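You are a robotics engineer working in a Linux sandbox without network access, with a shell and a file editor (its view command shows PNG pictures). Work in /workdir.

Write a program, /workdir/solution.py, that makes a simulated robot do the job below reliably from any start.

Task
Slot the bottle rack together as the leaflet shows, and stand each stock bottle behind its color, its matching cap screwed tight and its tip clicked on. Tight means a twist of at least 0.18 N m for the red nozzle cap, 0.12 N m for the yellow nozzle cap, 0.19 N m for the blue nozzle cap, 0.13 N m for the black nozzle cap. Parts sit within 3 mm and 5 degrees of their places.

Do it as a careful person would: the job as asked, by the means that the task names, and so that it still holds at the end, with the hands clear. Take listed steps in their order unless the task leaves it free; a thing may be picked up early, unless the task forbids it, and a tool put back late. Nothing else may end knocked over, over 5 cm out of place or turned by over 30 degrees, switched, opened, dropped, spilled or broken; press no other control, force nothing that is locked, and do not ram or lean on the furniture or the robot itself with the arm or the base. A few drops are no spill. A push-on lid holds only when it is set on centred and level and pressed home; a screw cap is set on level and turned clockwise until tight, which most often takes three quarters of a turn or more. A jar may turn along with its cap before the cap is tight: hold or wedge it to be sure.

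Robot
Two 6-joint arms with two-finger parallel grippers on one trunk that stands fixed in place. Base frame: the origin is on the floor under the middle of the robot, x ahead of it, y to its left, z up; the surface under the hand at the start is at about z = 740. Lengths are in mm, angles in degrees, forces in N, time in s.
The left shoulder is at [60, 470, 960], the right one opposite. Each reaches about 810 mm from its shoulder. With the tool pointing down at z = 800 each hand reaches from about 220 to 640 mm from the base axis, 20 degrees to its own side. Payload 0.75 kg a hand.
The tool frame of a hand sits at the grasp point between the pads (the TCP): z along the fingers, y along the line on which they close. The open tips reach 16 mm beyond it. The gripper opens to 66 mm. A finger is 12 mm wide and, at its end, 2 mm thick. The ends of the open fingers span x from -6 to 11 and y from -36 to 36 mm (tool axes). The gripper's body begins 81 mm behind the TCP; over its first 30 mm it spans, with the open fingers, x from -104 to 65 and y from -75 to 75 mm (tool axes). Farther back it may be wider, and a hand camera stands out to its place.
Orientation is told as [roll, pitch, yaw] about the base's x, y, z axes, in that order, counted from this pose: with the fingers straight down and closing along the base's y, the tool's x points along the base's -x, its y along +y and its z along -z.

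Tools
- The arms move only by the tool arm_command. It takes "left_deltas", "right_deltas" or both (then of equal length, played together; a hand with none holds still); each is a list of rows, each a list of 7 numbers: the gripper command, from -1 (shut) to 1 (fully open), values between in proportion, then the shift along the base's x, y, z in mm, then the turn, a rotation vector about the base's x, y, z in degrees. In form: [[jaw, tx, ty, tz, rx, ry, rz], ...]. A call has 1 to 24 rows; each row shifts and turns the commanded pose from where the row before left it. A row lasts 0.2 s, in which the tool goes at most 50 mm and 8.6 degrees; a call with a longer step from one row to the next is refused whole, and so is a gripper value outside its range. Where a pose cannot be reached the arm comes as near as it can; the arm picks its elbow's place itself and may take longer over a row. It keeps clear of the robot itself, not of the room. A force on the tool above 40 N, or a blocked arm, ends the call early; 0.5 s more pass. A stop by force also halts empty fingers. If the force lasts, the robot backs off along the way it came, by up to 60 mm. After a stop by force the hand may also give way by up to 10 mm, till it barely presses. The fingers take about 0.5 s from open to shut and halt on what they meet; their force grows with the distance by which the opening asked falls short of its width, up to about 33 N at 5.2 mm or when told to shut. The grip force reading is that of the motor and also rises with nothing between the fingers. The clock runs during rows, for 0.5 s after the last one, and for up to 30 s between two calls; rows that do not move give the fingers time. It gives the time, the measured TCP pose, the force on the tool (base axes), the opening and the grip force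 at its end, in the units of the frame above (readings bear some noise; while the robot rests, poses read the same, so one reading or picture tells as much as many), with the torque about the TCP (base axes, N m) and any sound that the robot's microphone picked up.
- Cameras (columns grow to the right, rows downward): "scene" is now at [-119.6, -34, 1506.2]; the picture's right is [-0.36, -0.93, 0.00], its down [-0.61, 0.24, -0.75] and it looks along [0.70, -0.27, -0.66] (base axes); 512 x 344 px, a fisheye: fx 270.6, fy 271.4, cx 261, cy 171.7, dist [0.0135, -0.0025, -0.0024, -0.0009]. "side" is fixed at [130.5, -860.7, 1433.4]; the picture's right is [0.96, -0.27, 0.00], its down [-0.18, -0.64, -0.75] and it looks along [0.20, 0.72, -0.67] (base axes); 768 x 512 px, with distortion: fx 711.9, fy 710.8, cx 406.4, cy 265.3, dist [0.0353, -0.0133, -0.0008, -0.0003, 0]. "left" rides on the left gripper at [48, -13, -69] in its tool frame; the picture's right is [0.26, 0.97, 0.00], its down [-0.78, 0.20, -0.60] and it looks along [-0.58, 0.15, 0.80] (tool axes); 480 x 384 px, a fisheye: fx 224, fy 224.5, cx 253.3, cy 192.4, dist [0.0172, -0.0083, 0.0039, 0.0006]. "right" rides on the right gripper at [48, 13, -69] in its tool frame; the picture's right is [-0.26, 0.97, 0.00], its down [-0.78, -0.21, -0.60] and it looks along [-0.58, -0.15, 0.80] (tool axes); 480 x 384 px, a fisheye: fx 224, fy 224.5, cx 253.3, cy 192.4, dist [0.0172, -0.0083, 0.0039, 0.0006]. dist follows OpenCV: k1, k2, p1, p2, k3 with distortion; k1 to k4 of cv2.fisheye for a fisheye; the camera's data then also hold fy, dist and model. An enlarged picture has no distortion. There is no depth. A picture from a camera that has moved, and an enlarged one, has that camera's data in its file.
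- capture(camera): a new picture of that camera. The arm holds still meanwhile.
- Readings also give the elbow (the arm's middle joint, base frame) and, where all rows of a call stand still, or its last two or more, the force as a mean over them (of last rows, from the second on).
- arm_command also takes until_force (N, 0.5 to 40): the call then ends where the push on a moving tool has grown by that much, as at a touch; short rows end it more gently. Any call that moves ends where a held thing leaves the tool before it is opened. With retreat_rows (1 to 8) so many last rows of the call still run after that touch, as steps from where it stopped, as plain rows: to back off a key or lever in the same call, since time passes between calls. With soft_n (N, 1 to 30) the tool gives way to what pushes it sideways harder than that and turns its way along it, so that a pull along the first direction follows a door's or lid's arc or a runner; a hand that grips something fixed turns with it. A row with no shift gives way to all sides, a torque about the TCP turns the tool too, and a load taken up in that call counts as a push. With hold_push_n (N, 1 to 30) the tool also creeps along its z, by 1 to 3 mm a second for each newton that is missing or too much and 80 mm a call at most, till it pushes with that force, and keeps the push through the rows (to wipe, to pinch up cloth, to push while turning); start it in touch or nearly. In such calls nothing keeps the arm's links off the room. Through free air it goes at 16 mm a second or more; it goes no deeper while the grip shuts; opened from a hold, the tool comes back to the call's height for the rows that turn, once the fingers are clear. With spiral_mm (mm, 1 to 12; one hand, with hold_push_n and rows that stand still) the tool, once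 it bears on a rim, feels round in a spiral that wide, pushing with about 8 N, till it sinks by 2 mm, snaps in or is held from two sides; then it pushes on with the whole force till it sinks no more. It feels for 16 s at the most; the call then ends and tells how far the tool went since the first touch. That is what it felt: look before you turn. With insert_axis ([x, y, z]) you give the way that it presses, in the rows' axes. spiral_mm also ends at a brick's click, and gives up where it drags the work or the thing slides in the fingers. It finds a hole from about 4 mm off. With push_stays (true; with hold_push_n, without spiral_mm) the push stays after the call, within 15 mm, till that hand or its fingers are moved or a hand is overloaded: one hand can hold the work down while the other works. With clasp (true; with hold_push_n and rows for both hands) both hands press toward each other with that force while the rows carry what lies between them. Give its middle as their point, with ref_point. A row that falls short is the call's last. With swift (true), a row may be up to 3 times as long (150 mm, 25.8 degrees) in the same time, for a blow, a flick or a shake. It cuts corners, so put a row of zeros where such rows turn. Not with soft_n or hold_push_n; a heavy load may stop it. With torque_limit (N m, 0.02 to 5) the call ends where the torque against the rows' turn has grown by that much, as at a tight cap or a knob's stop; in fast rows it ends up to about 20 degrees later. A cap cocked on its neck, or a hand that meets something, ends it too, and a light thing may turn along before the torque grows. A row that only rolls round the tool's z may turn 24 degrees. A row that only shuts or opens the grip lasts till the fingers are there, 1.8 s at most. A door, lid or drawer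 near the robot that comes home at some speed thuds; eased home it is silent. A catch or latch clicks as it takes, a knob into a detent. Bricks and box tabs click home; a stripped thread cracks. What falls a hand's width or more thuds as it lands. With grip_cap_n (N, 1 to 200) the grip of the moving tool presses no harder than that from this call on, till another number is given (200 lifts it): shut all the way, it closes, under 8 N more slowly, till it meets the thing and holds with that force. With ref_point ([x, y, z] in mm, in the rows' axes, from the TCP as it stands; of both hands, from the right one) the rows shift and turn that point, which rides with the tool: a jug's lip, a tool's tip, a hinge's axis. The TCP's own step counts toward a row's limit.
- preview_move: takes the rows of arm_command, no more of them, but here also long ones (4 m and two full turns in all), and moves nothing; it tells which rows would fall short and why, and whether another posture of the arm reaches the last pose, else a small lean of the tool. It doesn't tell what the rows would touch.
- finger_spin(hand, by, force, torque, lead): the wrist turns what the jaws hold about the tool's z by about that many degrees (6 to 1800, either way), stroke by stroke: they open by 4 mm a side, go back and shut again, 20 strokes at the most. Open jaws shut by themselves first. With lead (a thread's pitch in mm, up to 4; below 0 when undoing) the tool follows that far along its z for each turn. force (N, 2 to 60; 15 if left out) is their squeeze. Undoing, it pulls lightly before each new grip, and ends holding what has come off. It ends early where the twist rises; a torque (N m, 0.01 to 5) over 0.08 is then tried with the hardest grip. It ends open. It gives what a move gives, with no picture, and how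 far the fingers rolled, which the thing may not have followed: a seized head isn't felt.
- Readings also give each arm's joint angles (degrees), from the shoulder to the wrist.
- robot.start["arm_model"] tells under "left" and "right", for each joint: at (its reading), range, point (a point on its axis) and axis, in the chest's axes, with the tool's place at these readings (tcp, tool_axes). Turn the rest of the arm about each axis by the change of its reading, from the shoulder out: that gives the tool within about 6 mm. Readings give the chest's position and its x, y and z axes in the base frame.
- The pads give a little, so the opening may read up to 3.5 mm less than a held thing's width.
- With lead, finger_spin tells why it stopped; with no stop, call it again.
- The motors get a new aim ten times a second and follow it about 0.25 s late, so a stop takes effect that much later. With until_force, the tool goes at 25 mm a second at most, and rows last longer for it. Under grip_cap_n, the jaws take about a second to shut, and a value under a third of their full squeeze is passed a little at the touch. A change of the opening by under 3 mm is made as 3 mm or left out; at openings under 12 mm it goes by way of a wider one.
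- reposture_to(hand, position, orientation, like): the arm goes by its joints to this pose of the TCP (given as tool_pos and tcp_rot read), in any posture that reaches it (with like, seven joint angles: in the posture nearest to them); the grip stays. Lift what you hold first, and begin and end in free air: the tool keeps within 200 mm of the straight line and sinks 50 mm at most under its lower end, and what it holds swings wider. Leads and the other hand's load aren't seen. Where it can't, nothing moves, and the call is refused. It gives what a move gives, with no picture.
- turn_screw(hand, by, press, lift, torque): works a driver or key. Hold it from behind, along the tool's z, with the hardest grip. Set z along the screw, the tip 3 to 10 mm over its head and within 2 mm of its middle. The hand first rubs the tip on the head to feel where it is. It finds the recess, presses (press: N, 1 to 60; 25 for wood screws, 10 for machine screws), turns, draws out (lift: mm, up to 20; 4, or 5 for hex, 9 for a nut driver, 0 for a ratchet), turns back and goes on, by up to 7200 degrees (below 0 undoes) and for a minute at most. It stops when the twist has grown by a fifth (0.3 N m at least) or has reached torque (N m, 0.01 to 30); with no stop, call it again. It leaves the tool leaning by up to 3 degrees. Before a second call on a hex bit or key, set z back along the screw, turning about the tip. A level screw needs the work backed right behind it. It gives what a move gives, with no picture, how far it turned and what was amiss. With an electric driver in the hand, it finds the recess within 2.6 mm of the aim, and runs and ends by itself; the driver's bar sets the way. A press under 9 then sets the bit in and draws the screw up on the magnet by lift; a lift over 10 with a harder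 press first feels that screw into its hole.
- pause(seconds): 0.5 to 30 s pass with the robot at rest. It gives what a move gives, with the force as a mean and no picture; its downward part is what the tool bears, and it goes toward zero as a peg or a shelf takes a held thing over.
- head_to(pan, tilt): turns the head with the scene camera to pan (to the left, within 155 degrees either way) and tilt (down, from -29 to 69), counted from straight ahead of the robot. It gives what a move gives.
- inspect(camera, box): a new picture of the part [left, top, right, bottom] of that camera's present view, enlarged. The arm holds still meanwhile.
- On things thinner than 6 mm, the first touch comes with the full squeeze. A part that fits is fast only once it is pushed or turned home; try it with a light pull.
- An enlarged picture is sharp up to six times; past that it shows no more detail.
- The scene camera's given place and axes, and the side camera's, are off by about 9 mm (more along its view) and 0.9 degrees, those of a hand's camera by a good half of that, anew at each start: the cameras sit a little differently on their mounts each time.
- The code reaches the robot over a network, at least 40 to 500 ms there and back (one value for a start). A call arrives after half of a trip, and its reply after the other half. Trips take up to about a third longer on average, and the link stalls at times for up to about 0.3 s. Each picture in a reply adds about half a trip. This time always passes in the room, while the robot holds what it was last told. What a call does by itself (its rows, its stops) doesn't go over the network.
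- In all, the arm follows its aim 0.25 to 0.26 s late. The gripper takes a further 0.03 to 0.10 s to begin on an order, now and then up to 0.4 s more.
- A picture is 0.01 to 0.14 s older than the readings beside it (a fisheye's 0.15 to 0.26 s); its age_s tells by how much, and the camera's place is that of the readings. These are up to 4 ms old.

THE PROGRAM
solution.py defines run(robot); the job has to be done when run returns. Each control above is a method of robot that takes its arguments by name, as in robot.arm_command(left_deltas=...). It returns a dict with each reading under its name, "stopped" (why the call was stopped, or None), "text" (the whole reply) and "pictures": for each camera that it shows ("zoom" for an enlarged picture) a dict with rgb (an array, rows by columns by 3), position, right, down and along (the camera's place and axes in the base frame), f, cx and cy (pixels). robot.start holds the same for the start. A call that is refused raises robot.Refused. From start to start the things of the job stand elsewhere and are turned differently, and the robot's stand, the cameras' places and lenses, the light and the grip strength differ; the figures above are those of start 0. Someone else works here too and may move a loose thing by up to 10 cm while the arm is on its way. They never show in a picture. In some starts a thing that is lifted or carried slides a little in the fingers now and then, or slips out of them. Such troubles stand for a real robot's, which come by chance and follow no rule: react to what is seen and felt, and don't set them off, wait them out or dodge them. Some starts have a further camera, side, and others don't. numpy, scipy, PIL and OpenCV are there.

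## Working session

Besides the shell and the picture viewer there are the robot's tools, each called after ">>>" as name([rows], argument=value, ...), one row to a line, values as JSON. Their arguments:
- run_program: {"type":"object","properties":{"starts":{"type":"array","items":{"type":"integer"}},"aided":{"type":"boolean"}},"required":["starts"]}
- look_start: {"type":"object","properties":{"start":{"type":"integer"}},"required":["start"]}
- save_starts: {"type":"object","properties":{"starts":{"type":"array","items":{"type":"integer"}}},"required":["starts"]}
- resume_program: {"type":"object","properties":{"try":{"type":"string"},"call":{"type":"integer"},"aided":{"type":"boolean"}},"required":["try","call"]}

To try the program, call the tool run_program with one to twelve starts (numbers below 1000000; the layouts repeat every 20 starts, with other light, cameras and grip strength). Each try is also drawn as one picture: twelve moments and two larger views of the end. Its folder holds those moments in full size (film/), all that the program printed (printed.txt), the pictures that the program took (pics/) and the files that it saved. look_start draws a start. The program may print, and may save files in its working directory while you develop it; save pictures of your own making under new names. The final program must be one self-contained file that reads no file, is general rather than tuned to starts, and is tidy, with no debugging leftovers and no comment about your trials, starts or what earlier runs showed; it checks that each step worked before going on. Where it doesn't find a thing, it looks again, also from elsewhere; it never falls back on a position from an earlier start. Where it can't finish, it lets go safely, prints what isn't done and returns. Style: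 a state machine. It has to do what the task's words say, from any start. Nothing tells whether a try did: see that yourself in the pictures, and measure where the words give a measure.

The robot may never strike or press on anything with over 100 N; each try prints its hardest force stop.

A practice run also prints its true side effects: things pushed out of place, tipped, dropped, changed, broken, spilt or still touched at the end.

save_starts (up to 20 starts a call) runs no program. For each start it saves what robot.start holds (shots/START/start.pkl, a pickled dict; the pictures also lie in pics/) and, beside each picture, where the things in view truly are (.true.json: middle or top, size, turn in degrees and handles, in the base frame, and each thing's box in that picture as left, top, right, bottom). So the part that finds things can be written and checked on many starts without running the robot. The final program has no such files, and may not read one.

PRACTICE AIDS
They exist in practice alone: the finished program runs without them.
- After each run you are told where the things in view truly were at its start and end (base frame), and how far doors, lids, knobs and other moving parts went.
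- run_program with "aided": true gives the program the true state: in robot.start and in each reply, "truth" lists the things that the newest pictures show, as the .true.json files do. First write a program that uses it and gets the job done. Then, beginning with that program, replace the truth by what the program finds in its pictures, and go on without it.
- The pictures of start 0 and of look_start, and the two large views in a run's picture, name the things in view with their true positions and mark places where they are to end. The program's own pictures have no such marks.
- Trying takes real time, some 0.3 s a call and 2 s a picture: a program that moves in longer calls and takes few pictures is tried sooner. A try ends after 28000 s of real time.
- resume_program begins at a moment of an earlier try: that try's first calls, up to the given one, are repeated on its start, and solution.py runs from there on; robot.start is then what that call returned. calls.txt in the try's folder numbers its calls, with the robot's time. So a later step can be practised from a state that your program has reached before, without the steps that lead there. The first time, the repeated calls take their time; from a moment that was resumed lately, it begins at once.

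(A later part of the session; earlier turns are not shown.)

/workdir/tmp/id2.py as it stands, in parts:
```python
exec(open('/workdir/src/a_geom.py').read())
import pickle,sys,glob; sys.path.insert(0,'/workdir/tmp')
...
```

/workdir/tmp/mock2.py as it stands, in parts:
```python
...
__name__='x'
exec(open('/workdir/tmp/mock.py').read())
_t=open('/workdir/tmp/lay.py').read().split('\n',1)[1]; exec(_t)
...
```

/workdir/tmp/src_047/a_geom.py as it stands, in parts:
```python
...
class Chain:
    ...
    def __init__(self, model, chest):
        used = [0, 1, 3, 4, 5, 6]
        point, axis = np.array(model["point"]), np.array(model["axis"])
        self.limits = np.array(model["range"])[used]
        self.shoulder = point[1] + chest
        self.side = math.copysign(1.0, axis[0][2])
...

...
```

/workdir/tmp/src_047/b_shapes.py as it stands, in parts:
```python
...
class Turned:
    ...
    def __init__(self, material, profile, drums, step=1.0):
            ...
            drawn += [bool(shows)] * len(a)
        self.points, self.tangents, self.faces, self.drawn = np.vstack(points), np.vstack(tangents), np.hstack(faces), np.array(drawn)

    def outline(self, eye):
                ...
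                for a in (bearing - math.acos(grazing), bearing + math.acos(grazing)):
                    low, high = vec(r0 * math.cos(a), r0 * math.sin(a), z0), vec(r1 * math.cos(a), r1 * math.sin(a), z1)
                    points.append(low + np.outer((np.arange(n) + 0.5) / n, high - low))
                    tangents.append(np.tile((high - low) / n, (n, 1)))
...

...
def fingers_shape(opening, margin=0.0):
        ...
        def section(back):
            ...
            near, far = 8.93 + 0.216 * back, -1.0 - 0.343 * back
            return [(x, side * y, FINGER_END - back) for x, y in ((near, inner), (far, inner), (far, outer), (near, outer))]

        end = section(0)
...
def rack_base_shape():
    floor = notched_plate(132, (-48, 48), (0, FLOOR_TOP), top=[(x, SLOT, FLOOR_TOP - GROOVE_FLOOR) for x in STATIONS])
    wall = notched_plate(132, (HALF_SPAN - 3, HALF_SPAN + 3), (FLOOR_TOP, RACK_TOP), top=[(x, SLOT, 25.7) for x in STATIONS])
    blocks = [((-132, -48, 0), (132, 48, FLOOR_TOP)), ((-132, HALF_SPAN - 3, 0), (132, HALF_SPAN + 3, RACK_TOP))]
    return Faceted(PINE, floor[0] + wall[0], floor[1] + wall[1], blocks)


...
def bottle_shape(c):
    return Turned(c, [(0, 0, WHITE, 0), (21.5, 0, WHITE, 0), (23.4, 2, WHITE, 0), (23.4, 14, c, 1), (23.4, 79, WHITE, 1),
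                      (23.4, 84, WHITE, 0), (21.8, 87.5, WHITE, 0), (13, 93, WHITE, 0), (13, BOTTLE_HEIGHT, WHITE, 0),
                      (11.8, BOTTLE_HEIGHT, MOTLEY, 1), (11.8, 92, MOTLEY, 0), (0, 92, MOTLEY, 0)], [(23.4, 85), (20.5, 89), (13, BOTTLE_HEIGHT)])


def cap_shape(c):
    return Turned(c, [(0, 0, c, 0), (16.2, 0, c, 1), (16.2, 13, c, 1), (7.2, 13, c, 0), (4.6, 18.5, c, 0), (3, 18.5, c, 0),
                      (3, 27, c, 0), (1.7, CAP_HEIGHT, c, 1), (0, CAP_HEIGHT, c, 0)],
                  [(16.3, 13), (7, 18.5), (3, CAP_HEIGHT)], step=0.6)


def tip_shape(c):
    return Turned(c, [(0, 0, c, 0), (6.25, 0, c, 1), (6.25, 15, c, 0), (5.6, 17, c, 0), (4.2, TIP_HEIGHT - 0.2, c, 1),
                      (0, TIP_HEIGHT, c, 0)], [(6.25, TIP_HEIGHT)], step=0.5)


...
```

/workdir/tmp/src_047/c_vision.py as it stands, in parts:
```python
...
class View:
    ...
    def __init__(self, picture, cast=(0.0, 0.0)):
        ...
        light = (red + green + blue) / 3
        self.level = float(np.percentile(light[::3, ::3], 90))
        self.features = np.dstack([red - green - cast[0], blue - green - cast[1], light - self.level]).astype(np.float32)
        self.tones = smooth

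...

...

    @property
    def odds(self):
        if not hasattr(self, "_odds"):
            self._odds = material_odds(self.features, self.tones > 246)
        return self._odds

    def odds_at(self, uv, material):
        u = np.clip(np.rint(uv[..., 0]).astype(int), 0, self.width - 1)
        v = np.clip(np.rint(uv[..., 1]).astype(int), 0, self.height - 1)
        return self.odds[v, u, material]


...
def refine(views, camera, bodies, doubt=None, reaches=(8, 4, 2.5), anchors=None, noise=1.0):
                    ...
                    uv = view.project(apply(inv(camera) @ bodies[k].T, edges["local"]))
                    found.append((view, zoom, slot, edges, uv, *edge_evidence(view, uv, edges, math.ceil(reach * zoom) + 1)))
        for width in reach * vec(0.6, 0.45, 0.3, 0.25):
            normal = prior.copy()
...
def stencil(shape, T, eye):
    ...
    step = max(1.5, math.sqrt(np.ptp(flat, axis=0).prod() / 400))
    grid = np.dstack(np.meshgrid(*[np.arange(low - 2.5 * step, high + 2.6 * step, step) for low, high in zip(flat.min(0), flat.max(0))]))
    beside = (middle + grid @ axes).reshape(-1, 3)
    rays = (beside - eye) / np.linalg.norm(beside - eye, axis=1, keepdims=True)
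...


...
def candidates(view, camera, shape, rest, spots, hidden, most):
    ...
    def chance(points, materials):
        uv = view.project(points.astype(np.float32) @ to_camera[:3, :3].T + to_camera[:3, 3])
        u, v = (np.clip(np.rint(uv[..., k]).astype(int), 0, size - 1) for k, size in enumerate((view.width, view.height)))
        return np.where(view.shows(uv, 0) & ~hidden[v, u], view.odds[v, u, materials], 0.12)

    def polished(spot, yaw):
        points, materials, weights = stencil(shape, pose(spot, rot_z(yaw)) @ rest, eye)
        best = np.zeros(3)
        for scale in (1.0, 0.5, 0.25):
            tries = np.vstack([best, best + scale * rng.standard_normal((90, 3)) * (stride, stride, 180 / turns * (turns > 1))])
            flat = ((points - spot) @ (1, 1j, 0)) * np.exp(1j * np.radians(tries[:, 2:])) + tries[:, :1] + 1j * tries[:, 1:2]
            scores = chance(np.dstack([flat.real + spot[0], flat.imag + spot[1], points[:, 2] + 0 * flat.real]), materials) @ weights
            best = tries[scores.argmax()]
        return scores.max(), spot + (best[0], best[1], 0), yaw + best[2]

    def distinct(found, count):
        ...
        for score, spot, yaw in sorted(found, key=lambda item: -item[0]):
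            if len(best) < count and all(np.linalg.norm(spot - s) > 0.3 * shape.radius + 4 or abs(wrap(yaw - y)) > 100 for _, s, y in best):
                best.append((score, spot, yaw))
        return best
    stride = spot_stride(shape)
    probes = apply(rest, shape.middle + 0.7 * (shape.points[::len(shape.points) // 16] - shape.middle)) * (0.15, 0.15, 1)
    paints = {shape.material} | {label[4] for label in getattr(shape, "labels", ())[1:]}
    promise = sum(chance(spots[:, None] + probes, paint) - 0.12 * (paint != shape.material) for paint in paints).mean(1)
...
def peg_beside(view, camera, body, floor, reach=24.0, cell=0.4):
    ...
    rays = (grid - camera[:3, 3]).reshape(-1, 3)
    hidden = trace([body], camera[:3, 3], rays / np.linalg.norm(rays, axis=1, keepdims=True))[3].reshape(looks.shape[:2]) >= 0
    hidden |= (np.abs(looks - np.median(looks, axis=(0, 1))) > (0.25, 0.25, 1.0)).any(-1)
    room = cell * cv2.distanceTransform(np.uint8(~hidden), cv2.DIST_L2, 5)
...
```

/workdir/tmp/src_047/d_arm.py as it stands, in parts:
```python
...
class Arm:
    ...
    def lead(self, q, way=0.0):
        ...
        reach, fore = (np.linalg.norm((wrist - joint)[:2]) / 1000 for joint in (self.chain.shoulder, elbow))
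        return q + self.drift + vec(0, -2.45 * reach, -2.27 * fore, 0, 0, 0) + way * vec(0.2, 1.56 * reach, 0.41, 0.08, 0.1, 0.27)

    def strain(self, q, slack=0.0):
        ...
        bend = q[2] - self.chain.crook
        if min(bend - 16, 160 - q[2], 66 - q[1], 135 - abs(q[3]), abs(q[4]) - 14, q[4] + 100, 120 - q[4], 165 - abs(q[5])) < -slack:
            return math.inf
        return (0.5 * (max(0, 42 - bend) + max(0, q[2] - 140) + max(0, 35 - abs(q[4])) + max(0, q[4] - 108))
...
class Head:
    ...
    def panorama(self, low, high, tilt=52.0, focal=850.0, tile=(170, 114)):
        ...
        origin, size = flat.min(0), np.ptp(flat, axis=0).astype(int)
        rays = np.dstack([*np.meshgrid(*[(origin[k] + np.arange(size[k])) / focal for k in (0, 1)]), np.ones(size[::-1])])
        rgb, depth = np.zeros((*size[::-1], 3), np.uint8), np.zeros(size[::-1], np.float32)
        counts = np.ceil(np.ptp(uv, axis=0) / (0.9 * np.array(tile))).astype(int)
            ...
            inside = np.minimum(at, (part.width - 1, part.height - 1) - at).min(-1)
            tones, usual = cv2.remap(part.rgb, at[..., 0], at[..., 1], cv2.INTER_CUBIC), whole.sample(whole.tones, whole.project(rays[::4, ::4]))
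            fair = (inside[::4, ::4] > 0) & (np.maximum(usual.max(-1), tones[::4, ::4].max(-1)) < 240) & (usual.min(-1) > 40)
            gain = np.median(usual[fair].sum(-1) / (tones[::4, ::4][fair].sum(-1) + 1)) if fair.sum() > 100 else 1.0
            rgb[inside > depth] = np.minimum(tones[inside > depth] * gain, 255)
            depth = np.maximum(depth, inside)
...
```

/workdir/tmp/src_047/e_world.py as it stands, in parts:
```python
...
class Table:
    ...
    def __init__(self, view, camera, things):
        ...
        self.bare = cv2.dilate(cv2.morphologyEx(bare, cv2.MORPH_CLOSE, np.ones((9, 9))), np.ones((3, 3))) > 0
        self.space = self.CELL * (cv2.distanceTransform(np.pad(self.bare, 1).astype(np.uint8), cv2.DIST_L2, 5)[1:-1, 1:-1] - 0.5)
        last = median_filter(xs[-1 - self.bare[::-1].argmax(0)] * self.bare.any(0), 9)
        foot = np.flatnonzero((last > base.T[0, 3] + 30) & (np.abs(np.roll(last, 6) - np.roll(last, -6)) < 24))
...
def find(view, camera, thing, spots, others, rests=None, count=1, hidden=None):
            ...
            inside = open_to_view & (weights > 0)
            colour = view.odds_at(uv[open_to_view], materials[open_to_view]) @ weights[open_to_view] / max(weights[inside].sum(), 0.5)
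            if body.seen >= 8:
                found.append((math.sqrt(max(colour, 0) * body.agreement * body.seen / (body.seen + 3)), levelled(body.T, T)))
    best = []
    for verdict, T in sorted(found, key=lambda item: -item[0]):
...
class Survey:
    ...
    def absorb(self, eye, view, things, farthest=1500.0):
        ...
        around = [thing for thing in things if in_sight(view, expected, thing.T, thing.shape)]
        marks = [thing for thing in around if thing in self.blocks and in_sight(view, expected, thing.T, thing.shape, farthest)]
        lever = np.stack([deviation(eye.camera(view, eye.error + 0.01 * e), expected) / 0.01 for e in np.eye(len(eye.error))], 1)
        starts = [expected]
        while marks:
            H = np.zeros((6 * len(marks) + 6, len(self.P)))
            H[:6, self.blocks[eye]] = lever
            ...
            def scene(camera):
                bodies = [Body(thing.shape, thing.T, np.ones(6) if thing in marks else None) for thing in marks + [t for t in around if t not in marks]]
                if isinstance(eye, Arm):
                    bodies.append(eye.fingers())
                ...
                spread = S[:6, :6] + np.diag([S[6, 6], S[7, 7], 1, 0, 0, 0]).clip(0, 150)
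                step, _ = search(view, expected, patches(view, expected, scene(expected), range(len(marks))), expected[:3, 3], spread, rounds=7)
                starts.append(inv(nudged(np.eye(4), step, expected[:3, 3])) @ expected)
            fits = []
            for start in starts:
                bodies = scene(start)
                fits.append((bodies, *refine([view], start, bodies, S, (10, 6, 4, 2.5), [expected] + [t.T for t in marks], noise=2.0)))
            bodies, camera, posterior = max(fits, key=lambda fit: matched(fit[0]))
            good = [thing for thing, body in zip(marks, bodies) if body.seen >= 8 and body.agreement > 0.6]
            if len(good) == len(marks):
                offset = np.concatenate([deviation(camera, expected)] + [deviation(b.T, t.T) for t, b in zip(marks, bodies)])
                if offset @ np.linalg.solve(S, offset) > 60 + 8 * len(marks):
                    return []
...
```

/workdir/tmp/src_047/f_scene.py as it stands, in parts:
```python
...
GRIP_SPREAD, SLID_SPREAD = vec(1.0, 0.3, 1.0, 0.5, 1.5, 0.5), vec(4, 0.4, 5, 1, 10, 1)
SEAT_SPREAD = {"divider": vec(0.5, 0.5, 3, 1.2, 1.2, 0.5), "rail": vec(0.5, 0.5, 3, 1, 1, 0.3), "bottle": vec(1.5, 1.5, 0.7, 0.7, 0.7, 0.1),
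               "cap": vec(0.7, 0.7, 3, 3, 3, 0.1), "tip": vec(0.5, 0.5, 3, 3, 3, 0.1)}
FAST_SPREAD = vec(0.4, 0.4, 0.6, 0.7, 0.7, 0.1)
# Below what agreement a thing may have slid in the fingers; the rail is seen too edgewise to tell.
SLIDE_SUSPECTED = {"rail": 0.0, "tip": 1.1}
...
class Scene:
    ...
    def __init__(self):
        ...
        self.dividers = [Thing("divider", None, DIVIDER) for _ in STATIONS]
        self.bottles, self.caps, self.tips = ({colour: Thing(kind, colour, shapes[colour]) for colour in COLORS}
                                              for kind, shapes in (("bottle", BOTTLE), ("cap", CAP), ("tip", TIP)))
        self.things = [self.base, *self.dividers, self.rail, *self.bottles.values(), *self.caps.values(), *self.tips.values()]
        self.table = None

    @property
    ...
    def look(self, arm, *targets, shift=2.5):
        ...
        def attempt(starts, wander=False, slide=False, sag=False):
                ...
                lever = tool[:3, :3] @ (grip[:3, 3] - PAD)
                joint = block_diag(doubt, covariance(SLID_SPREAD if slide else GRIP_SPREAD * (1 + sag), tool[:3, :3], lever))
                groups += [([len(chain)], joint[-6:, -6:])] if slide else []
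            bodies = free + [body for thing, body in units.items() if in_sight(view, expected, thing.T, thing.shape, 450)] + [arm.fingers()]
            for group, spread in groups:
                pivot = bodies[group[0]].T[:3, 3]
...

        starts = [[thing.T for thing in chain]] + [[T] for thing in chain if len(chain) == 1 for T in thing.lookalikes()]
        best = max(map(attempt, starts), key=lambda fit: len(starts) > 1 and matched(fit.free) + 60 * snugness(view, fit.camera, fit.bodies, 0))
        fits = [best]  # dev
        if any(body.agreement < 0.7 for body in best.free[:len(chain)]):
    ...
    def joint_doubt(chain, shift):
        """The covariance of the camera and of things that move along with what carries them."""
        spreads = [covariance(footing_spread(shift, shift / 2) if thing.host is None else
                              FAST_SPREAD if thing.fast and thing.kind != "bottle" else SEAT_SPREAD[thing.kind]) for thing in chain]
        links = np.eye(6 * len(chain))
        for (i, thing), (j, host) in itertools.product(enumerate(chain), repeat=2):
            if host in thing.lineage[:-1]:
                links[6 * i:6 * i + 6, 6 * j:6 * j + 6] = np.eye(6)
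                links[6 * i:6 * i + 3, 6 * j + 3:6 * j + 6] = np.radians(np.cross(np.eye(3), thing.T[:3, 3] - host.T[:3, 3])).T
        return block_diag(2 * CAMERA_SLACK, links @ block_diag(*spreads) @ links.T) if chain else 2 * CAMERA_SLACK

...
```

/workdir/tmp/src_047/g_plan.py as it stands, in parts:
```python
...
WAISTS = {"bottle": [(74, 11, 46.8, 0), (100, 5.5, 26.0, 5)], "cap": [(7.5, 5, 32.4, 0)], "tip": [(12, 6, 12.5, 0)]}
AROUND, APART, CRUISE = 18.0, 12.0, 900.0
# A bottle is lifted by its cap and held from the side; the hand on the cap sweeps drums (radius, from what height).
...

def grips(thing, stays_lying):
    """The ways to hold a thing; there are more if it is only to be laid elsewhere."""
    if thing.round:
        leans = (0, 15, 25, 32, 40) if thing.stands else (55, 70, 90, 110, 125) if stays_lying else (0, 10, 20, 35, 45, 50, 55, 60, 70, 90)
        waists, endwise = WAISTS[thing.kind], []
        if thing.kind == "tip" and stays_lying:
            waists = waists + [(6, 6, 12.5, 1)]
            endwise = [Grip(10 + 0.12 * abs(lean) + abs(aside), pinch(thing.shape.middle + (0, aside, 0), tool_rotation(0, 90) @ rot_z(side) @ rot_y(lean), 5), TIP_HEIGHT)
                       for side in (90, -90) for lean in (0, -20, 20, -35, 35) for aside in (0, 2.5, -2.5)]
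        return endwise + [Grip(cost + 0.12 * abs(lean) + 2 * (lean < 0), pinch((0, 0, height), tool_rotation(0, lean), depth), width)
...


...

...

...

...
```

View /workdir/runs/047_start240/film.png

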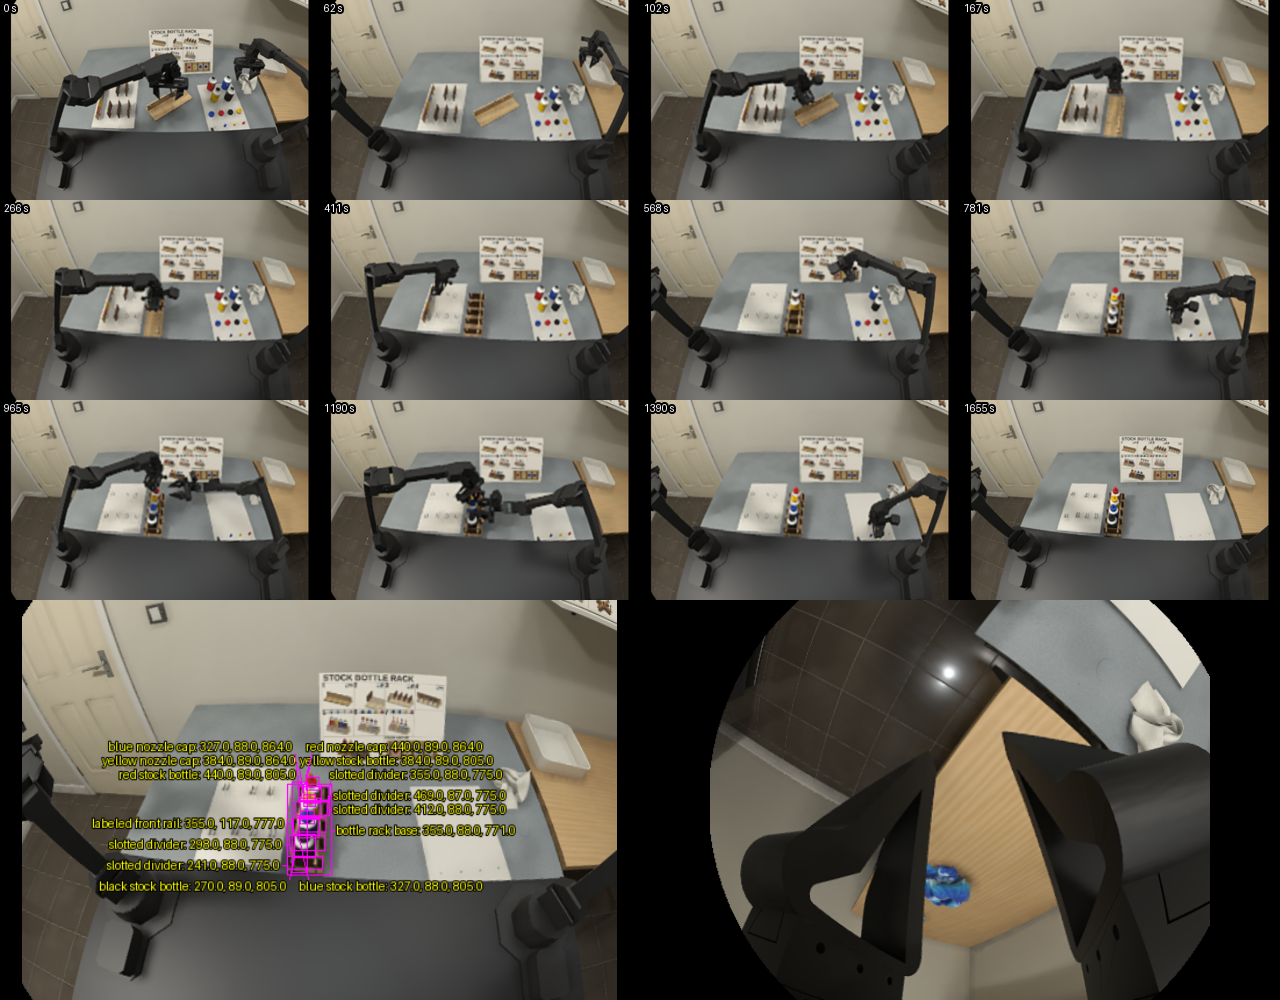

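```bash
cd /workdir && for f in src/*.py; do awk -v f=$f 'length($0)>120 && $0 !~ /# dev$/ {print f":"NR":"length($0)}' $f; done | tr '\n' ' '; cat tmp/sub.py; cat > tmp/unused.py <<'E'
import ast,re,collections
s=open('/workdir/solution.py').read(); t=ast.parse(s)
words=collections.Counter(re.findall(r'[A-Za-z_]\w*',s))
for n in ast.walk(t):
    if isinstance(n,(ast.FunctionDef,ast.ClassDef)) and words[n.name]<2: print('def',n.name)
    if isinstance(n,ast.Name) and isinstance(n.ctx,ast.Store) and words[n.id]<2: print('name',n.id,n.lineno)
    if isinstance(n,ast.Attribute) and isinstance(n.ctx,ast.Store) and words[n.attr]<2: print('attr',n.attr,n.lineno)
for f in ast.walk(t):
    if isinstance(f,ast.FunctionDef):
        loads={n.id for n in ast.walk(f) if isinstance(n,ast.Name) and isinstance(n.ctx,ast.Load)}
        stores={n.id for n in ast.walk(f) if isinstance(n,ast.Name) and isinstance(n.ctx,ast.Store)}|{a.arg for a in f.args.args}
        for x in stores-loads-{'_','self'}: print('unused in',f.name,x)
attrs_load={n.attr for n in ast.walk(t) if isinstance(n,ast.Attribute) and isinstance(n.ctx,ast.Load)}
for n in ast.walk(t):
    if isinstance(n,ast.Attribute) and isinstance(n.ctx,ast.Store) and n.attr not in attrs_load: print('attr never read',n.attr,n.lineno)
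E
python tmp/unused.py
```

```text
src/b_shapes.py:109:134 src/b_shapes.py:164:124 src/b_shapes.py:204:125 src/b_shapes.py:226:121 src/b_shapes.py:228:146 src/b_shapes.py:232:123 src/c_vision.py:21:121 src/c_vision.py:260:125 src/c_vision.py:366:137 src/c_vision.py:395:122 src/c_vision.py:402:128 src/c_vision.py:403:125 src/c_vision.py:404:133 src/c_vision.py:411:140 src/c_vision.py:416:121 src/c_vision.py:443:126 src/d_arm.py:99:130 src/d_arm.py:106:132 src/d_arm.py:278:122 src/d_arm.py:288:145 src/d_arm.py:289:125 src/e_world.py:132:129 src/e_world.py:181:134 src/e_world.py:183:125 src/e_world.py:241:128 src/e_world.py:242:129 src/e_world.py:252:152 src/e_world.py:260:144 src/e_world.py:265:135 src/e_world.py:269:125 src/f_scene.py:6:140 src/f_scene.py:35:126 src/f_scene.py:100:125 src/f_scene.py:102:140 src/f_scene.py:111:121 src/f_scene.py:112:144 src/f_scene.py:140:132 src/f_scene.py:145:127 src/g_plan.py:47:139 src/g_plan.py:51:171 src/g_plan.py:53:133 src/g_plan.py:54:124 src/g_plan.py:73:131 src/g_plan.py:119:129 src/g_plan.py:120:139 src/g_plan.py:122:132 src/g_plan.py:131:130 src/g_plan.py:135:121 src/g_plan.py:147:126 src/g_plan.py:173:121 src/g_plan.py:227:128 src/g_plan.py:234:132 src/g_plan.py:253:135 src/g_plan.py:261:141 src/g_plan.py:283:124 src/g_plan.py:284:148 src/h_skills.py:45:125 src/h_skills.py:46:123 src/h_skills.py:51:123 src/h_skills.py:111:125 src/h_skills.py:128:123 src/h_skills.py:145:128 src/h_skills.py:157:130 src/h_skills.py:248:131 src/h_skills.py:288:122 src/h_skills.py:289:136 src/h_skills.py:410:126 src/h_skills.py:429:121 src/h_skills.py:443:131 src/i_job.py:5:133 src/i_job.py:29:129 src/i_job.py:38:145 src/i_job.py:43:121 src/i_job.py:113:123 src/i_job.py:116:136 src/i_job.py:134:143 src/i_job.py:139:147 src/i_job.py:170:133 src/i_job.py:189:130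 src/i_job.py:225:125 src/i_job.py:287:163 def sub(p,*pairs):
    p='/workdir/'+p; s=open(p).read()
    for a,b in zip(pairs[::2],pairs[1::2]):
        assert a in s,(p,a); s=s.replace(a,b)
    open(p,'w').write(s)
def between(p,a,b,new):
    p='/workdir/'+p; s=open(p).read(); i=s.index(a); j=s.index(b,i) if b else len(s); open(p,'w').write(s[:i]+new+s[j:])
def choose
def shift_rack
def check
def recover
def finish
unused in outline eye
unused in camera view
unused in run_down stroke
attr never read limits 92
```

```bash
cd /workdir && cat > tmp/tidy1.py <<'E'
import sys; sys.path.insert(0,'/workdir/tmp')
from sub import sub
sub('src/a_geom.py',
'''        used = [0, 1, 3, 4, 5, 6]
        point, axis = np.array(model["point"]), np.array(model["axis"])
        self.limits = np.array(model["range"])[used]
''','''        point, axis = np.array(model["point"]), np.array(model["axis"])
''')
sub('src/b_shapes.py',
'''        self.points, self.tangents, self.faces, self.drawn = np.vstack(points), np.vstack(tangents), np.hstack(faces), np.array(drawn)
''','''        self.points, self.tangents = np.vstack(points), np.vstack(tangents)
        self.faces, self.drawn = np.hstack(faces), np.array(drawn)
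''',
'''                    low, high = vec(r0 * math.cos(a), r0 * math.sin(a), z0), vec(r1 * math.cos(a), r1 * math.sin(a), z1)
''','''                    low, high = (vec(r * math.cos(a), r * math.sin(a), z) for r, z in ((r0, z0), (r1, z1)))
''',
'''            return [(x, side * y, FINGER_END - back) for x, y in ((near, inner), (far, inner), (far, outer), (near, outer))]
''','''            ring = (near, inner), (far, inner), (far, outer), (near, outer)
            return [(x, side * y, FINGER_END - back) for x, y in ring]
''',
'''    floor = notched_plate(132, (-48, 48), (0, FLOOR_TOP), top=[(x, SLOT, FLOOR_TOP - GROOVE_FLOOR) for x in STATIONS])
    wall = notched_plate(132, (HALF_SPAN - 3, HALF_SPAN + 3), (FLOOR_TOP, RACK_TOP), top=[(x, SLOT, 25.7) for x in STATIONS])
''','''    grooves, slots = ([(x, SLOT, depth) for x in STATIONS] for depth in (FLOOR_TOP - GROOVE_FLOOR, 25.7))
    floor = notched_plate(132, (-48, 48), (0, FLOOR_TOP), top=grooves)
    wall = notched_plate(132, (HALF_SPAN - 3, HALF_SPAN + 3), (FLOOR_TOP, RACK_TOP), top=slots)
''',
'''    return Turned(c, [(0, 0, WHITE, 0), (21.5, 0, WHITE, 0), (23.4, 2, WHITE, 0), (23.4, 14, c, 1), (23.4, 79, WHITE, 1),
                      (23.4, 84, WHITE, 0), (21.8, 87.5, WHITE, 0), (13, 93, WHITE, 0), (13, BOTTLE_HEIGHT, WHITE, 0),
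                      (11.8, BOTTLE_HEIGHT, MOTLEY, 1), (11.8, 92, MOTLEY, 0), (0, 92, MOTLEY, 0)], [(23.4, 85), (20.5, 89), (13, BOTTLE_HEIGHT)])
''','''    profile = [(0, 0, WHITE, 0), (21.5, 0, WHITE, 0), (23.4, 2, WHITE, 0), (23.4, 14, c, 1), (23.4, 79, WHITE, 1),
               (23.4, 84, WHITE, 0), (21.8, 87.5, WHITE, 0), (13, 93, WHITE, 0), (13, BOTTLE_HEIGHT, WHITE, 0),
               (11.8, BOTTLE_HEIGHT, MOTLEY, 1), (11.8, 92, MOTLEY, 0), (0, 92, MOTLEY, 0)]
    return Turned(c, profile, [(23.4, 85), (20.5, 89), (13, BOTTLE_HEIGHT)])
''',
'''    return Turned(c, [(0, 0, c, 0), (16.2, 0, c, 1), (16.2, 13, c, 1), (7.2, 13, c, 0), (4.6, 18.5, c, 0), (3, 18.5, c, 0),
                      (3, 27, c, 0), (1.7, CAP_HEIGHT, c, 1), (0, CAP_HEIGHT, c, 0)],
                  [(16.3, 13), (7, 18.5), (3, CAP_HEIGHT)], step=0.6)
''','''    profile = [(0, 0, c, 0), (16.2, 0, c, 1), (16.2, 13, c, 1), (7.2, 13, c, 0), (4.6, 18.5, c, 0), (3, 18.5, c, 0),
               (3, 27, c, 0), (1.7, CAP_HEIGHT, c, 1), (0, CAP_HEIGHT, c, 0)]
    return Turned(c, profile, [(16.3, 13), (7, 18.5), (3, CAP_HEIGHT)], step=0.6)
''',
'''    return Turned(c, [(0, 0, c, 0), (6.25, 0, c, 1), (6.25, 15, c, 0), (5.6, 17, c, 0), (4.2, TIP_HEIGHT - 0.2, c, 1),
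                      (0, TIP_HEIGHT, c, 0)], [(6.25, TIP_HEIGHT)], step=0.5)
''','''    profile = [(0, 0, c, 0), (6.25, 0, c, 1), (6.25, 15, c, 0), (5.6, 17, c, 0), (4.2, TIP_HEIGHT - 0.2, c, 1),
               (0, TIP_HEIGHT, c, 0)]
    return Turned(c, profile, [(6.25, TIP_HEIGHT)], step=0.5)
''')
sub('src/c_vision.py',
'''        self.features = np.dstack([red - green - cast[0], blue - green - cast[1], light - self.level]).astype(np.float32)
''','''        features = [red - green - cast[0], blue - green - cast[1], light - level]
        self.features = np.dstack(features).astype(np.float32)
''',
'''        self.level = float(np.percentile''','''        level = float(np.percentile''',
'''    @property
    def odds(self):
        if not hasattr(self, "_odds"):
            self._odds = material_odds(self.features, self.tones > 246)
        return self._odds
''','''    @functools.cached_property
    def odds(self):
        return material_odds(self.features, self.tones > 246)
''',
'''                    found.append((view, zoom, slot, edges, uv, *edge_evidence(view, uv, edges, math.ceil(reach * zoom) + 1)))
''','''                    evidence = edge_evidence(view, uv, edges, math.ceil(reach * zoom) + 1)
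                    found.append((view, zoom, slot, edges, uv, *evidence))
''',
'''    grid = np.dstack(np.meshgrid(*[np.arange(low - 2.5 * step, high + 2.6 * step, step) for low, high in zip(flat.min(0), flat.max(0))]))
''','''    ticks = [np.arange(low - 2.5 * step, high + 2.6 * step, step) for low, high in zip(flat.min(0), flat.max(0))]
    grid = np.dstack(np.meshgrid(*ticks))
''',
'''        u, v = (np.clip(np.rint(uv[..., k]).astype(int), 0, size - 1) for k, size in enumerate((view.width, view.height)))
        return np.where(view.shows(uv, 0) & ~hidden[v, u], view.odds[v, u, materials], 0.12)
''','''        v, u = view.pixel(uv)
        return np.where(view.shows(uv, 0) & ~hidden[v, u], view.odds[v, u, materials], 0.12)
''',
'''    def odds_at(self, uv, material):
        u = np.clip(np.rint(uv[..., 0]).astype(int), 0, self.width - 1)
        v = np.clip(np.rint(uv[..., 1]).astype(int), 0, self.height - 1)
        return self.odds[v, u, material]
''','''    def pixel(self, uv):
        """Row and column of the nearest pixel."""
        u, v = np.moveaxis(np.rint(uv).astype(int), -1, 0)
        return np.clip(v, 0, self.height - 1), np.clip(u, 0, self.width - 1)

    def odds_at(self, uv, material):
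        return self.odds[(*self.pixel(uv), material)]
''',
'''        best = np.zeros(3)
        for scale in (1.0, 0.5, 0.25):
            tries = np.vstack([best, best + scale * rng.standard_normal((90, 3)) * (stride, stride, 180 / turns * (turns > 1))])
            flat = ((points - spot) @ (1, 1j, 0)) * np.exp(1j * np.radians(tries[:, 2:])) + tries[:, :1] + 1j * tries[:, 1:2]
            scores = chance(np.dstack([flat.real + spot[0], flat.imag + spot[1], points[:, 2] + 0 * flat.real]), materials) @ weights
''','''        best, spread = np.zeros(3), (stride, stride, 180 / turns * (turns > 1))
        for scale in (1.0, 0.5, 0.25):
            tries = np.vstack([best, best + scale * rng.standard_normal((90, 3)) * spread])
            turned = ((points - spot) @ (1, 1j, 0)) * np.exp(1j * np.radians(tries[:, 2:]))
            flat = turned + tries[:, :1] + 1j * tries[:, 1:2]
            moved = np.dstack([flat.real + spot[0], flat.imag + spot[1], np.broadcast_to(points[:, 2], flat.shape)])
            scores = chance(moved, materials) @ weights
''',
'''            if len(best) < count and all(np.linalg.norm(spot - s) > 0.3 * shape.radius + 4 or abs(wrap(yaw - y)) > 100 for _, s, y in best):
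''','''            apart = (np.linalg.norm(spot - s) > 0.3 * shape.radius + 4 or abs(wrap(yaw - y)) > 100 for _, s, y in best)
            if len(best) < count and all(apart):
''',
'''    probes = apply(rest, shape.middle + 0.7 * (shape.points[::len(shape.points) // 16] - shape.middle)) * (0.15, 0.15, 1)
''','''    inner = shape.middle + 0.7 * (shape.points[::len(shape.points) // 16] - shape.middle)
    probes = apply(rest, inner) * (0.15, 0.15, 1)
''',
'''    hidden = trace([body], camera[:3, 3], rays / np.linalg.norm(rays, axis=1, keepdims=True))[3].reshape(looks.shape[:2]) >= 0
''','''    rays /= np.linalg.norm(rays, axis=1, keepdims=True)
    hidden = trace([body], camera[:3, 3], rays)[3].reshape(looks.shape[:2]) >= 0
''')
sub('src/d_arm.py',
'''        return q + self.drift + vec(0, -2.45 * reach, -2.27 * fore, 0, 0, 0) + way * vec(0.2, 1.56 * reach, 0.41, 0.08, 0.1, 0.27)
''','''        sag, friction = vec(0, 2.45 * reach, 2.27 * fore, 0, 0, 0), vec(0.2, 1.56 * reach, 0.41, 0.08, 0.1, 0.27)
        return q + self.drift - sag + way * friction
''',
'''        if min(bend - 16, 160 - q[2], 66 - q[1], 135 - abs(q[3]), abs(q[4]) - 14, q[4] + 100, 120 - q[4], 165 - abs(q[5])) < -slack:
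''','''        arm_room = min(66 - q[1], bend - 16, 160 - q[2])
        wrist_room = min(135 - abs(q[3]), abs(q[4]) - 14, q[4] + 100, 120 - q[4], 165 - abs(q[5]))
        if min(arm_room, wrist_room) < -slack:
''',
'''        rays = np.dstack([*np.meshgrid(*[(origin[k] + np.arange(size[k])) / focal for k in (0, 1)]), np.ones(size[::-1])])
''','''        ticks = [(origin[k] + np.arange(size[k])) / focal for k in (0, 1)]
        rays = np.dstack([*np.meshgrid(*ticks), np.ones(size[::-1])])
''',
'''            tones, usual = cv2.remap(part.rgb, at[..., 0], at[..., 1], cv2.INTER_CUBIC), whole.sample(whole.tones, whole.project(rays[::4, ::4]))
            fair = (inside[::4, ::4] > 0) & (np.maximum(usual.max(-1), tones[::4, ::4].max(-1)) < 240) & (usual.min(-1) > 40)
            gain = np.median(usual[fair].sum(-1) / (tones[::4, ::4][fair].sum(-1) + 1)) if fair.sum() > 100 else 1.0
''','''            tones = cv2.remap(part.rgb, at[..., 0], at[..., 1], cv2.INTER_CUBIC)
            own, usual = tones[::4, ::4], whole.sample(whole.tones, whole.project(rays[::4, ::4]))
            fair = (inside[::4, ::4] > 0) & (np.maximum(usual.max(-1), own.max(-1)) < 240) & (usual.min(-1) > 40)
            gain = np.median(usual[fair].sum(-1) / (own[fair].sum(-1) + 1)) if fair.sum() > 100 else 1.0
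''')
sub('src/e_world.py',
'''        self.space = self.CELL * (cv2.distanceTransform(np.pad(self.bare, 1).astype(np.uint8), cv2.DIST_L2, 5)[1:-1, 1:-1] - 0.5)
''','''        to_edge = cv2.distanceTransform(np.pad(self.bare, 1).astype(np.uint8), cv2.DIST_L2, 5)[1:-1, 1:-1]
        self.space = self.CELL * (to_edge - 0.5)
''',
'''            colour = view.odds_at(uv[open_to_view], materials[open_to_view]) @ weights[open_to_view] / max(weights[inside].sum(), 0.5)
            if body.seen >= 8:
                found.append((math.sqrt(max(colour, 0) * body.agreement * body.seen / (body.seen + 3)), levelled(body.T, T)))
''','''            odds = view.odds_at(uv[open_to_view], materials[open_to_view])
            colour = odds @ weights[open_to_view] / max(weights[inside].sum(), 0.5)
            if body.seen >= 8:
                verdict = math.sqrt(max(colour, 0) * body.agreement * body.seen / (body.seen + 3))
                found.append((verdict, levelled(body.T, T)))
''',
'''        marks = [thing for thing in around if thing in self.blocks and in_sight(view, expected, thing.T, thing.shape, farthest)]
        lever = np.stack([deviation(eye.camera(view, eye.error + 0.01 * e), expected) / 0.01 for e in np.eye(len(eye.error))], 1)
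''','''        marks = [thing for thing in around
                 if thing in self.blocks and in_sight(view, expected, thing.T, thing.shape, farthest)]
        lever = np.stack([deviation(eye.camera(view, eye.error + 0.01 * e), expected) / 0.01
                          for e in np.eye(len(eye.error))], 1)
''',
'''                bodies = [Body(thing.shape, thing.T, np.ones(6) if thing in marks else None) for thing in marks + [t for t in around if t not in marks]]
''','''                bodies = [Body(thing.shape, thing.T, np.ones(6)) for thing in marks]
                bodies += [Body(thing.shape, thing.T) for thing in around if thing not in marks]
''',
'''                step, _ = search(view, expected, patches(view, expected, scene(expected), range(len(marks))), expected[:3, 3], spread, rounds=7)
''','''                colours = patches(view, expected, scene(expected), range(len(marks)))
                step, _ = search(view, expected, colours, expected[:3, 3], spread, rounds=7)
''',
'''            fits = []
            for start in starts:
                bodies = scene(start)
                fits.append((bodies, *refine([view], start, bodies, S, (10, 6, 4, 2.5), [expected] + [t.T for t in marks], noise=2.0)))
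''','''            fits, anchors = [], [expected] + [thing.T for thing in marks]
            for start in starts:
                bodies = scene(start)
                fits.append((bodies, *refine([view], start, bodies, S, (10, 6, 4, 2.5), anchors, noise=2.0)))
''',
'''                offset = np.concatenate([deviation(camera, expected)] + [deviation(b.T, t.T) for t, b in zip(marks, bodies)])
''','''                poses = [camera] + [body.T for body in bodies]
                offset = np.concatenate([deviation(T, anchor) for T, anchor in zip(poses, anchors)])
''')
sub('src/f_scene.py',
'''SEAT_SPREAD = {"divider": vec(0.5, 0.5, 3, 1.2, 1.2, 0.5), "rail": vec(0.5, 0.5, 3, 1, 1, 0.3), "bottle": vec(1.5, 1.5, 0.7, 0.7, 0.7, 0.1),
               "cap": vec(0.7, 0.7, 3, 3, 3, 0.1), "tip": vec(0.5, 0.5, 3, 3, 3, 0.1)}
''','''SEAT_SPREAD = {"divider": vec(0.5, 0.5, 3, 1.2, 1.2, 0.5), "rail": vec(0.5, 0.5, 3, 1, 1, 0.3),
               "bottle": vec(1.5, 1.5, 0.7, 0.7, 0.7, 0.1), "cap": vec(0.7, 0.7, 3, 3, 3, 0.1),
               "tip": vec(0.5, 0.5, 3, 3, 3, 0.1)}
''',
'''        self.bottles, self.caps, self.tips = ({colour: Thing(kind, colour, shapes[colour]) for colour in COLORS}
                                              for kind, shapes in (("bottle", BOTTLE), ("cap", CAP), ("tip", TIP)))
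        self.things = [self.base, *self.dividers, self.rail, *self.bottles.values(), *self.caps.values(), *self.tips.values()]
''','''        self.bottles, self.caps, self.tips = ({colour: Thing(kind, colour, shapes[colour]) for colour in COLORS}
                                              for kind, shapes in (("bottle", BOTTLE), ("cap", CAP), ("tip", TIP)))
        self.things = [self.base, *self.dividers, self.rail,
                       *self.bottles.values(), *self.caps.values(), *self.tips.values()]
''',
'''                joint = block_diag(doubt, covariance(SLID_SPREAD if slide else GRIP_SPREAD * (1 + sag), tool[:3, :3], lever))
''','''                play = SLID_SPREAD if slide else GRIP_SPREAD * (1 + sag)
                joint = block_diag(doubt, covariance(play, tool[:3, :3], lever))
''',
'''            bodies = free + [body for thing, body in units.items() if in_sight(view, expected, thing.T, thing.shape, 450)] + [arm.fingers()]
''','''            nearby = [body for thing, body in units.items() if in_sight(view, expected, thing.T, thing.shape, 450)]
            bodies = free + nearby + [arm.fingers()]
''',
'''        starts = [[thing.T for thing in chain]] + [[T] for thing in chain if len(chain) == 1 for T in thing.lookalikes()]
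        best = max(map(attempt, starts), key=lambda fit: len(starts) > 1 and matched(fit.free) + 60 * snugness(view, fit.camera, fit.bodies, 0))
''','''        def merit(fit):
            return matched(fit.free) + 60 * snugness(view, fit.camera, fit.bodies, 0)

        lookalikes = [[T] for T in chain[0].lookalikes()] if len(chain) == 1 else []
        starts = [[thing.T for thing in chain]] + lookalikes
        best = max(map(attempt, starts), key=merit) if lookalikes else attempt(starts[0])
''',
'''        spreads = [covariance(footing_spread(shift, shift / 2) if thing.host is None else
                              FAST_SPREAD if thing.fast and thing.kind != "bottle" else SEAT_SPREAD[thing.kind]) for thing in chain]
        links = np.eye(6 * len(chain))
''','''        def spread(thing):
            if thing.host is None:
                return footing_spread(shift, shift / 2)
            return FAST_SPREAD if thing.fast and thing.kind != "bottle" else SEAT_SPREAD[thing.kind]

        spreads, links = [covariance(spread(thing)) for thing in chain], np.eye(6 * len(chain))
''',
'''                links[6 * i:6 * i + 3, 6 * j + 3:6 * j + 6] = np.radians(np.cross(np.eye(3), thing.T[:3, 3] - host.T[:3, 3])).T
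''','''                lever = thing.T[:3, 3] - host.T[:3, 3]
                links[6 * i:6 * i + 3, 6 * j + 3:6 * j + 6] = np.radians(np.cross(np.eye(3), lever)).T
''')
sub('src/g_plan.py',
'''    if thing.round:
        leans = (0, 15, 25, 32, 40) if thing.stands else (55, 70, 90, 110, 125) if stays_lying else (0, 10, 20, 35, 45, 50, 55, 60, 70, 90)
        waists, endwise = WAISTS[thing.kind], []
        if thing.kind == "tip" and stays_lying:
            waists = waists + [(6, 6, 12.5, 1)]
            endwise = [Grip(10 + 0.12 * abs(lean) + abs(aside), pinch(thing.shape.middle + (0, aside, 0), tool_rotation(0, 90) @ rot_z(side) @ rot_y(lean), 5), TIP_HEIGHT)
                       for side in (90, -90) for lean in (0, -20, 20, -35, 35) for aside in (0, 2.5, -2.5)]
        return endwise + [Grip(cost + 0.12 * abs(lean) + 2 * (lean < 0), pinch((0, 0, height), tool_rotation(0, lean), depth), width)
                          for height, depth, width, cost in waists for lean in sorted({*leans, *(-lean for lean in leans)})]
    places = {"base": [(x, HALF_SPAN, RACK_TOP - 8, 0.06 * abs(x)) for x in (-85.5, -28.5, 28.5, 85.5)],
''','''    if thing.round:
        return round_grips(thing, stays_lying)
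    places = {"base": [(x, HALF_SPAN, RACK_TOP - 8, 0.06 * abs(x)) for x in (-85.5, -28.5, 28.5, 85.5)],
''',
'''def grips(thing, stays_lying):
''','''def round_grips(thing, stays_lying):
    leans = LEANS["standing" if thing.stands else "stays lying" if stays_lying else "to be stood up"]
    waists, found = WAISTS[thing.kind], []
    if thing.kind == "tip" and stays_lying:
        waists = waists + [(6, 6, 12.5, 1)]
        for side, lean, aside in itertools.product((90, -90), (0, -20, 20, -35, 35), (0, 2.5, -2.5)):
            endwise = pinch(thing.shape.middle + (0, aside, 0), tool_rotation(0, 90) @ rot_z(side) @ rot_y(lean), 5)
            found.append(Grip(10 + 0.12 * abs(lean) + abs(aside), endwise, TIP_HEIGHT))
    for (height, depth, width, cost), lean in itertools.product(waists, sorted({*leans, *(-lean for lean in leans)})):
        across = pinch((0, 0, height), tool_rotation(0, lean), depth)
        found.append(Grip(cost + 0.12 * abs(lean) + 2 * (lean < 0), across, width))
    return found


def grips(thing, stays_lying):
''',
'''AROUND, APART, CRUISE''','''# The angles that the fingers may make with the axis of a round thing.
LEANS = {"standing": (0, 15, 25, 32, 40), "stays lying": (55, 70, 90, 110, 125),
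         "to be stood up": (0, 10, 20, 35, 45, 50, 55, 60, 70, 90)}
AROUND, APART, CRUISE''',
'''    return [nudged(np.eye(4), np.r_[0, 0, 0, way * step], thing.shape.middle) for step in np.diag((25, 12, 15)) for way in (1, -1)]
''','''    return [nudged(np.eye(4), np.r_[0, 0, 0, way * step], thing.shape.middle)
            for step in np.diag((25, 12, 15)) for way in (1, -1)]
''',
'''                barred = (room < 3 and not stays_lying) or (thing.shunned is not None and abs(tool[:3, 1] @ thing.shunned) > 0.8)
                takes.append((math.inf if barred else self.awkwardness(arm, tool, 45, width + AROUND) + max(0, 6 - room) ** 2, grip, spin))
            taking, grip, spin = min(takes, key=lambda item: item[0])
            if taking < math.inf and arm.route([T @ inv(grip) for T in by], near=arm.solve(thing.T @ spin @ inv(grip))) is not None:
''','''                shunned = thing.shunned is not None and abs(tool[:3, 1] @ thing.shunned) > 0.8
                barred = shunned or (room < 3 and not stays_lying)
                taking = math.inf if barred else self.awkwardness(arm, tool, 45, width + AROUND) + max(0, 6 - room) ** 2
                takes.append((taking, grip, spin, tool))
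            taking, grip, spin, tool = min(takes, key=lambda item: item[0])
            if taking < math.inf and arm.route([T @ inv(grip) for T in by], near=arm.solve(tool)) is not None:
''',
'''        return min(((self.awkwardness(arm, T @ inv(grip), ENTRY[thing.kind], width + APART, [thing], slack), T) for T in choices),
                   key=lambda item: item[0], default=(math.inf, None))
''','''        rise, opening = ENTRY[thing.kind], width + APART
        costs = [self.awkwardness(arm, T @ inv(grip), rise, opening, [thing], slack) for T in choices]
        return min(zip(costs, choices), key=lambda item: item[0], default=(math.inf, None))
''',
'''        """Poses in which the thing could rest that way on bare table near the middle, with room for a hand around it."""
''','''        """Poses in which the thing could rest that way on bare table near the middle, with room for a hand."""
''',
'''                beside_rack = min(other.shape.gap(apply(inv(other.T), balls[:, :3])).min() for other in rack) if rack else 100
                if beside_rack > 70 and self.scene.clearance(balls, [thing])[1] > 35:
''','''                beside_rack = all(other.shape.gap(apply(inv(other.T), balls[:, :3])).min() > 70 for other in rack)
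                if beside_rack and self.scene.clearance(balls, [thing])[1] > 35:
''',
'''            apart = (box_gap(np.dstack([beside - TURNING_HAND[:, :1], TURNING_HAND[:, 1:] - above])) - balls[:, 3]).min()
''','''            outside = np.dstack([beside - TURNING_HAND[:, :1], TURNING_HAND[:, 1:] - above])
            apart = (box_gap(outside) - balls[:, 3]).min()
''',
'''        arm.follow([q for before, q in zip(corners, corners[1:]) if np.abs(q - before).max() > 0.01 for _ in range(2)] or [end])
''','''        stops = [q for before, q in zip(corners, corners[1:]) if np.abs(q - before).max() > 0.01]
        arm.follow([q for q in stops for _ in range(2)] or [end])
''',
'''        return min((self.gap_at(arm, first + (last - first) * way / length) for way in np.arange(20, length, 20)), default=math.inf)
''','''        between = [first + (last - first) * way / length for way in np.arange(20, length, 20)]
        return min((self.gap_at(arm, q) for q in between), default=math.inf)
''',
'''        cells, wrists, waiting = (laid_out(x, y, yaw, [(at, behind) for at in CELLS.values()]) for behind in (0, 197, 197 + STAND_OFF))
''','''        cells, wrists, waiting = (laid_out(x, y, yaw, [(at, behind) for at in CELLS.values()])
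                                  for behind in (0, 197, 197 + STAND_OFF))
''',
'''        return (from_above + np.minimum(from_behind, 30).sum(-1)
                + 1.0 * beyond(550, stations, left).max(-1) + 6.0 * beyond(550, cells, left).max(-1) + 0.4 * np.abs(wrap(yaw + 90 - outward))
                + 2.0 * np.maximum(0, 14 - room) + 1000 * (room < 1) + 1.0 * np.maximum(0, 95 - ahead))
''','''        from_left = beyond(550, stations, left).max(-1) + 6.0 * beyond(550, cells, left).max(-1)
        cramped = 2.0 * np.maximum(0, 14 - room) + 1000 * (room < 1) + np.maximum(0, 95 - ahead)
        turned = 0.4 * np.abs(wrap(yaw + 90 - outward))
        return from_above + np.minimum(from_behind, 30).sum(-1) + from_left + turned + cramped
''',
'''        middle = (start[:3, 3] + end[:3, 3]) / 2
        riders = [thing for thing in self.scene.known if base in thing.lineage]
        for detour in [(0, 0)] + [(r * math.cos(a), r * math.sin(a)) for r in (30, 60) for a in np.arange(8) * math.pi / 4]:
            poses = [pose(start[:3, 3] * (1 - s) ** 2 + (middle + 2 * vec(*detour, 0)) * 2 * s * (1 - s) + end[:3, 3] * s ** 2 + UP * ENTRY["base"],
                          rot_z(turning * s) @ start[:3, :3]) for s in np.linspace(0, 1, 13)]
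''','''        first, way = start[:3, 3] + UP * ENTRY["base"], end[:3, 3] - start[:3, 3]
        riders = [thing for thing in self.scene.known if base in thing.lineage]
        for detour in [np.zeros(3)] + [r * rot_z(bearing)[:, 0] for r in (30, 60) for bearing in range(0, 360, 45)]:
            poses = [pose(first + s * way + 4 * s * (1 - s) * detour, rot_z(turning * s) @ start[:3, :3])
                     for s in np.linspace(0, 1, 13)]
''')
E
python tmp/tidy1.py && grep -n "\.level\b\|limits" src/*.py exp/dev.py tmp/mock2.py | head
```

```text
src/d_arm.py:103:        """A cost that grows toward the joints' limits, a stretched elbow and a straight wrist."""
```

```bash
cd /workdir && grep -h "gently" runs/04[3-7]_*/log.txt | awk '{print $4,$5}' | tr '\n' ';'; echo; grep -n -B14 -A8 "gently 24" runs/047_start263/log.txt | cut -c1-200
```

```text
18.7 4.1;12.5 3.5;19.0 3.7;12.2 3.3;19.1 3.4;12.4 4.6;32.5 3.5;18.9 2.6;12.2 3.9;12.5 2.7;12.2 3.4;13.7 2.1;12.5 3.8;12.2 7.0;12.3 4.0;19.0 2.3;12.2 8.0;18.9 2.3;12.4 1.8;12.6 3.2;24.2 1.8;18.9 3.3;12.3 2.2;12.6 1.9;
549-[830 1230] STATE TAKE click the red tip on 
550-[830 1230] plan red tip 8 right 29.9 12.5 [ 18.  14. 142.   1.  39. -88.] [46. 51. 67. -1. 63. -1.] 90
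551-[832 1248]   look red tip 0.90/31 [-0.2 -0.3  0.2  0.1  0.   0.6] [16]
552-[834 1249]   look red tip 0.80/41 [ 0.1 -0.2  0.4  0.1  0.  -0. ] [17]
553-[837 1256]   gently 12.6 3.2
554-[838 1257]   shut red tip 11.7 25.6
555-[840 1261] STATE PUT_ASIDE click the red tip on 
556-[841 1261]   look  | HELD 0.94/31 [ 0.3  1.1  1.8 -1.1 -6.5 -0.3] SLID [14, 17]
557-[849 1272]   look red tip 0.93/27 [-3.2  2.3  0.2  0.   0.  -0.2] [14]
558-[849 1272] STATE CHOOSE  
559-[849 1272] STATE TAKE click the red tip on 
560-[849 1272] plan red tip 0 right 22.0 12.5 [46. 53. 64. -1. 64. -0.] [  38.   57.   72.  105.   73. -134.] 90
561-[851 1274]   look red tip 1.00/33 [-0.3 -0.2  0.4  0.1 -0.1 -0.1] [20]
562-[853 1276]   look red tip 0.98/43 [-0.3 -0.4  0.8  0.2 -0.2 -0.4] [25]
563:[856 1286]   gently 24.2 1.8
564-[856 1286]   shut red tip 24.2 1.8
565-[856 1286] STATE RECOVER click the red tip on the fingers did not close on the red tip
566-[859 1290] STATE CHOOSE  
567-[859 1290] STATE TAKE click the red tip on 
568-[859 1290] plan red tip 8 right 12.0 18.7 [46. 51. 68. -1. 62. 90.] [46. 53. 65. -1. 63. -1.] 90
569-[861 1300]   look red tip 1.00/27 [ 0.1  0.5  0.4  0.  -0.  -0.2] [16]
570-[863 1302]   look red tip 1.00/34 [-0.1  0.   0.8 -0.  -0.   0.1] [20]
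571-[866 1309]   gently 18.9 3.3
```

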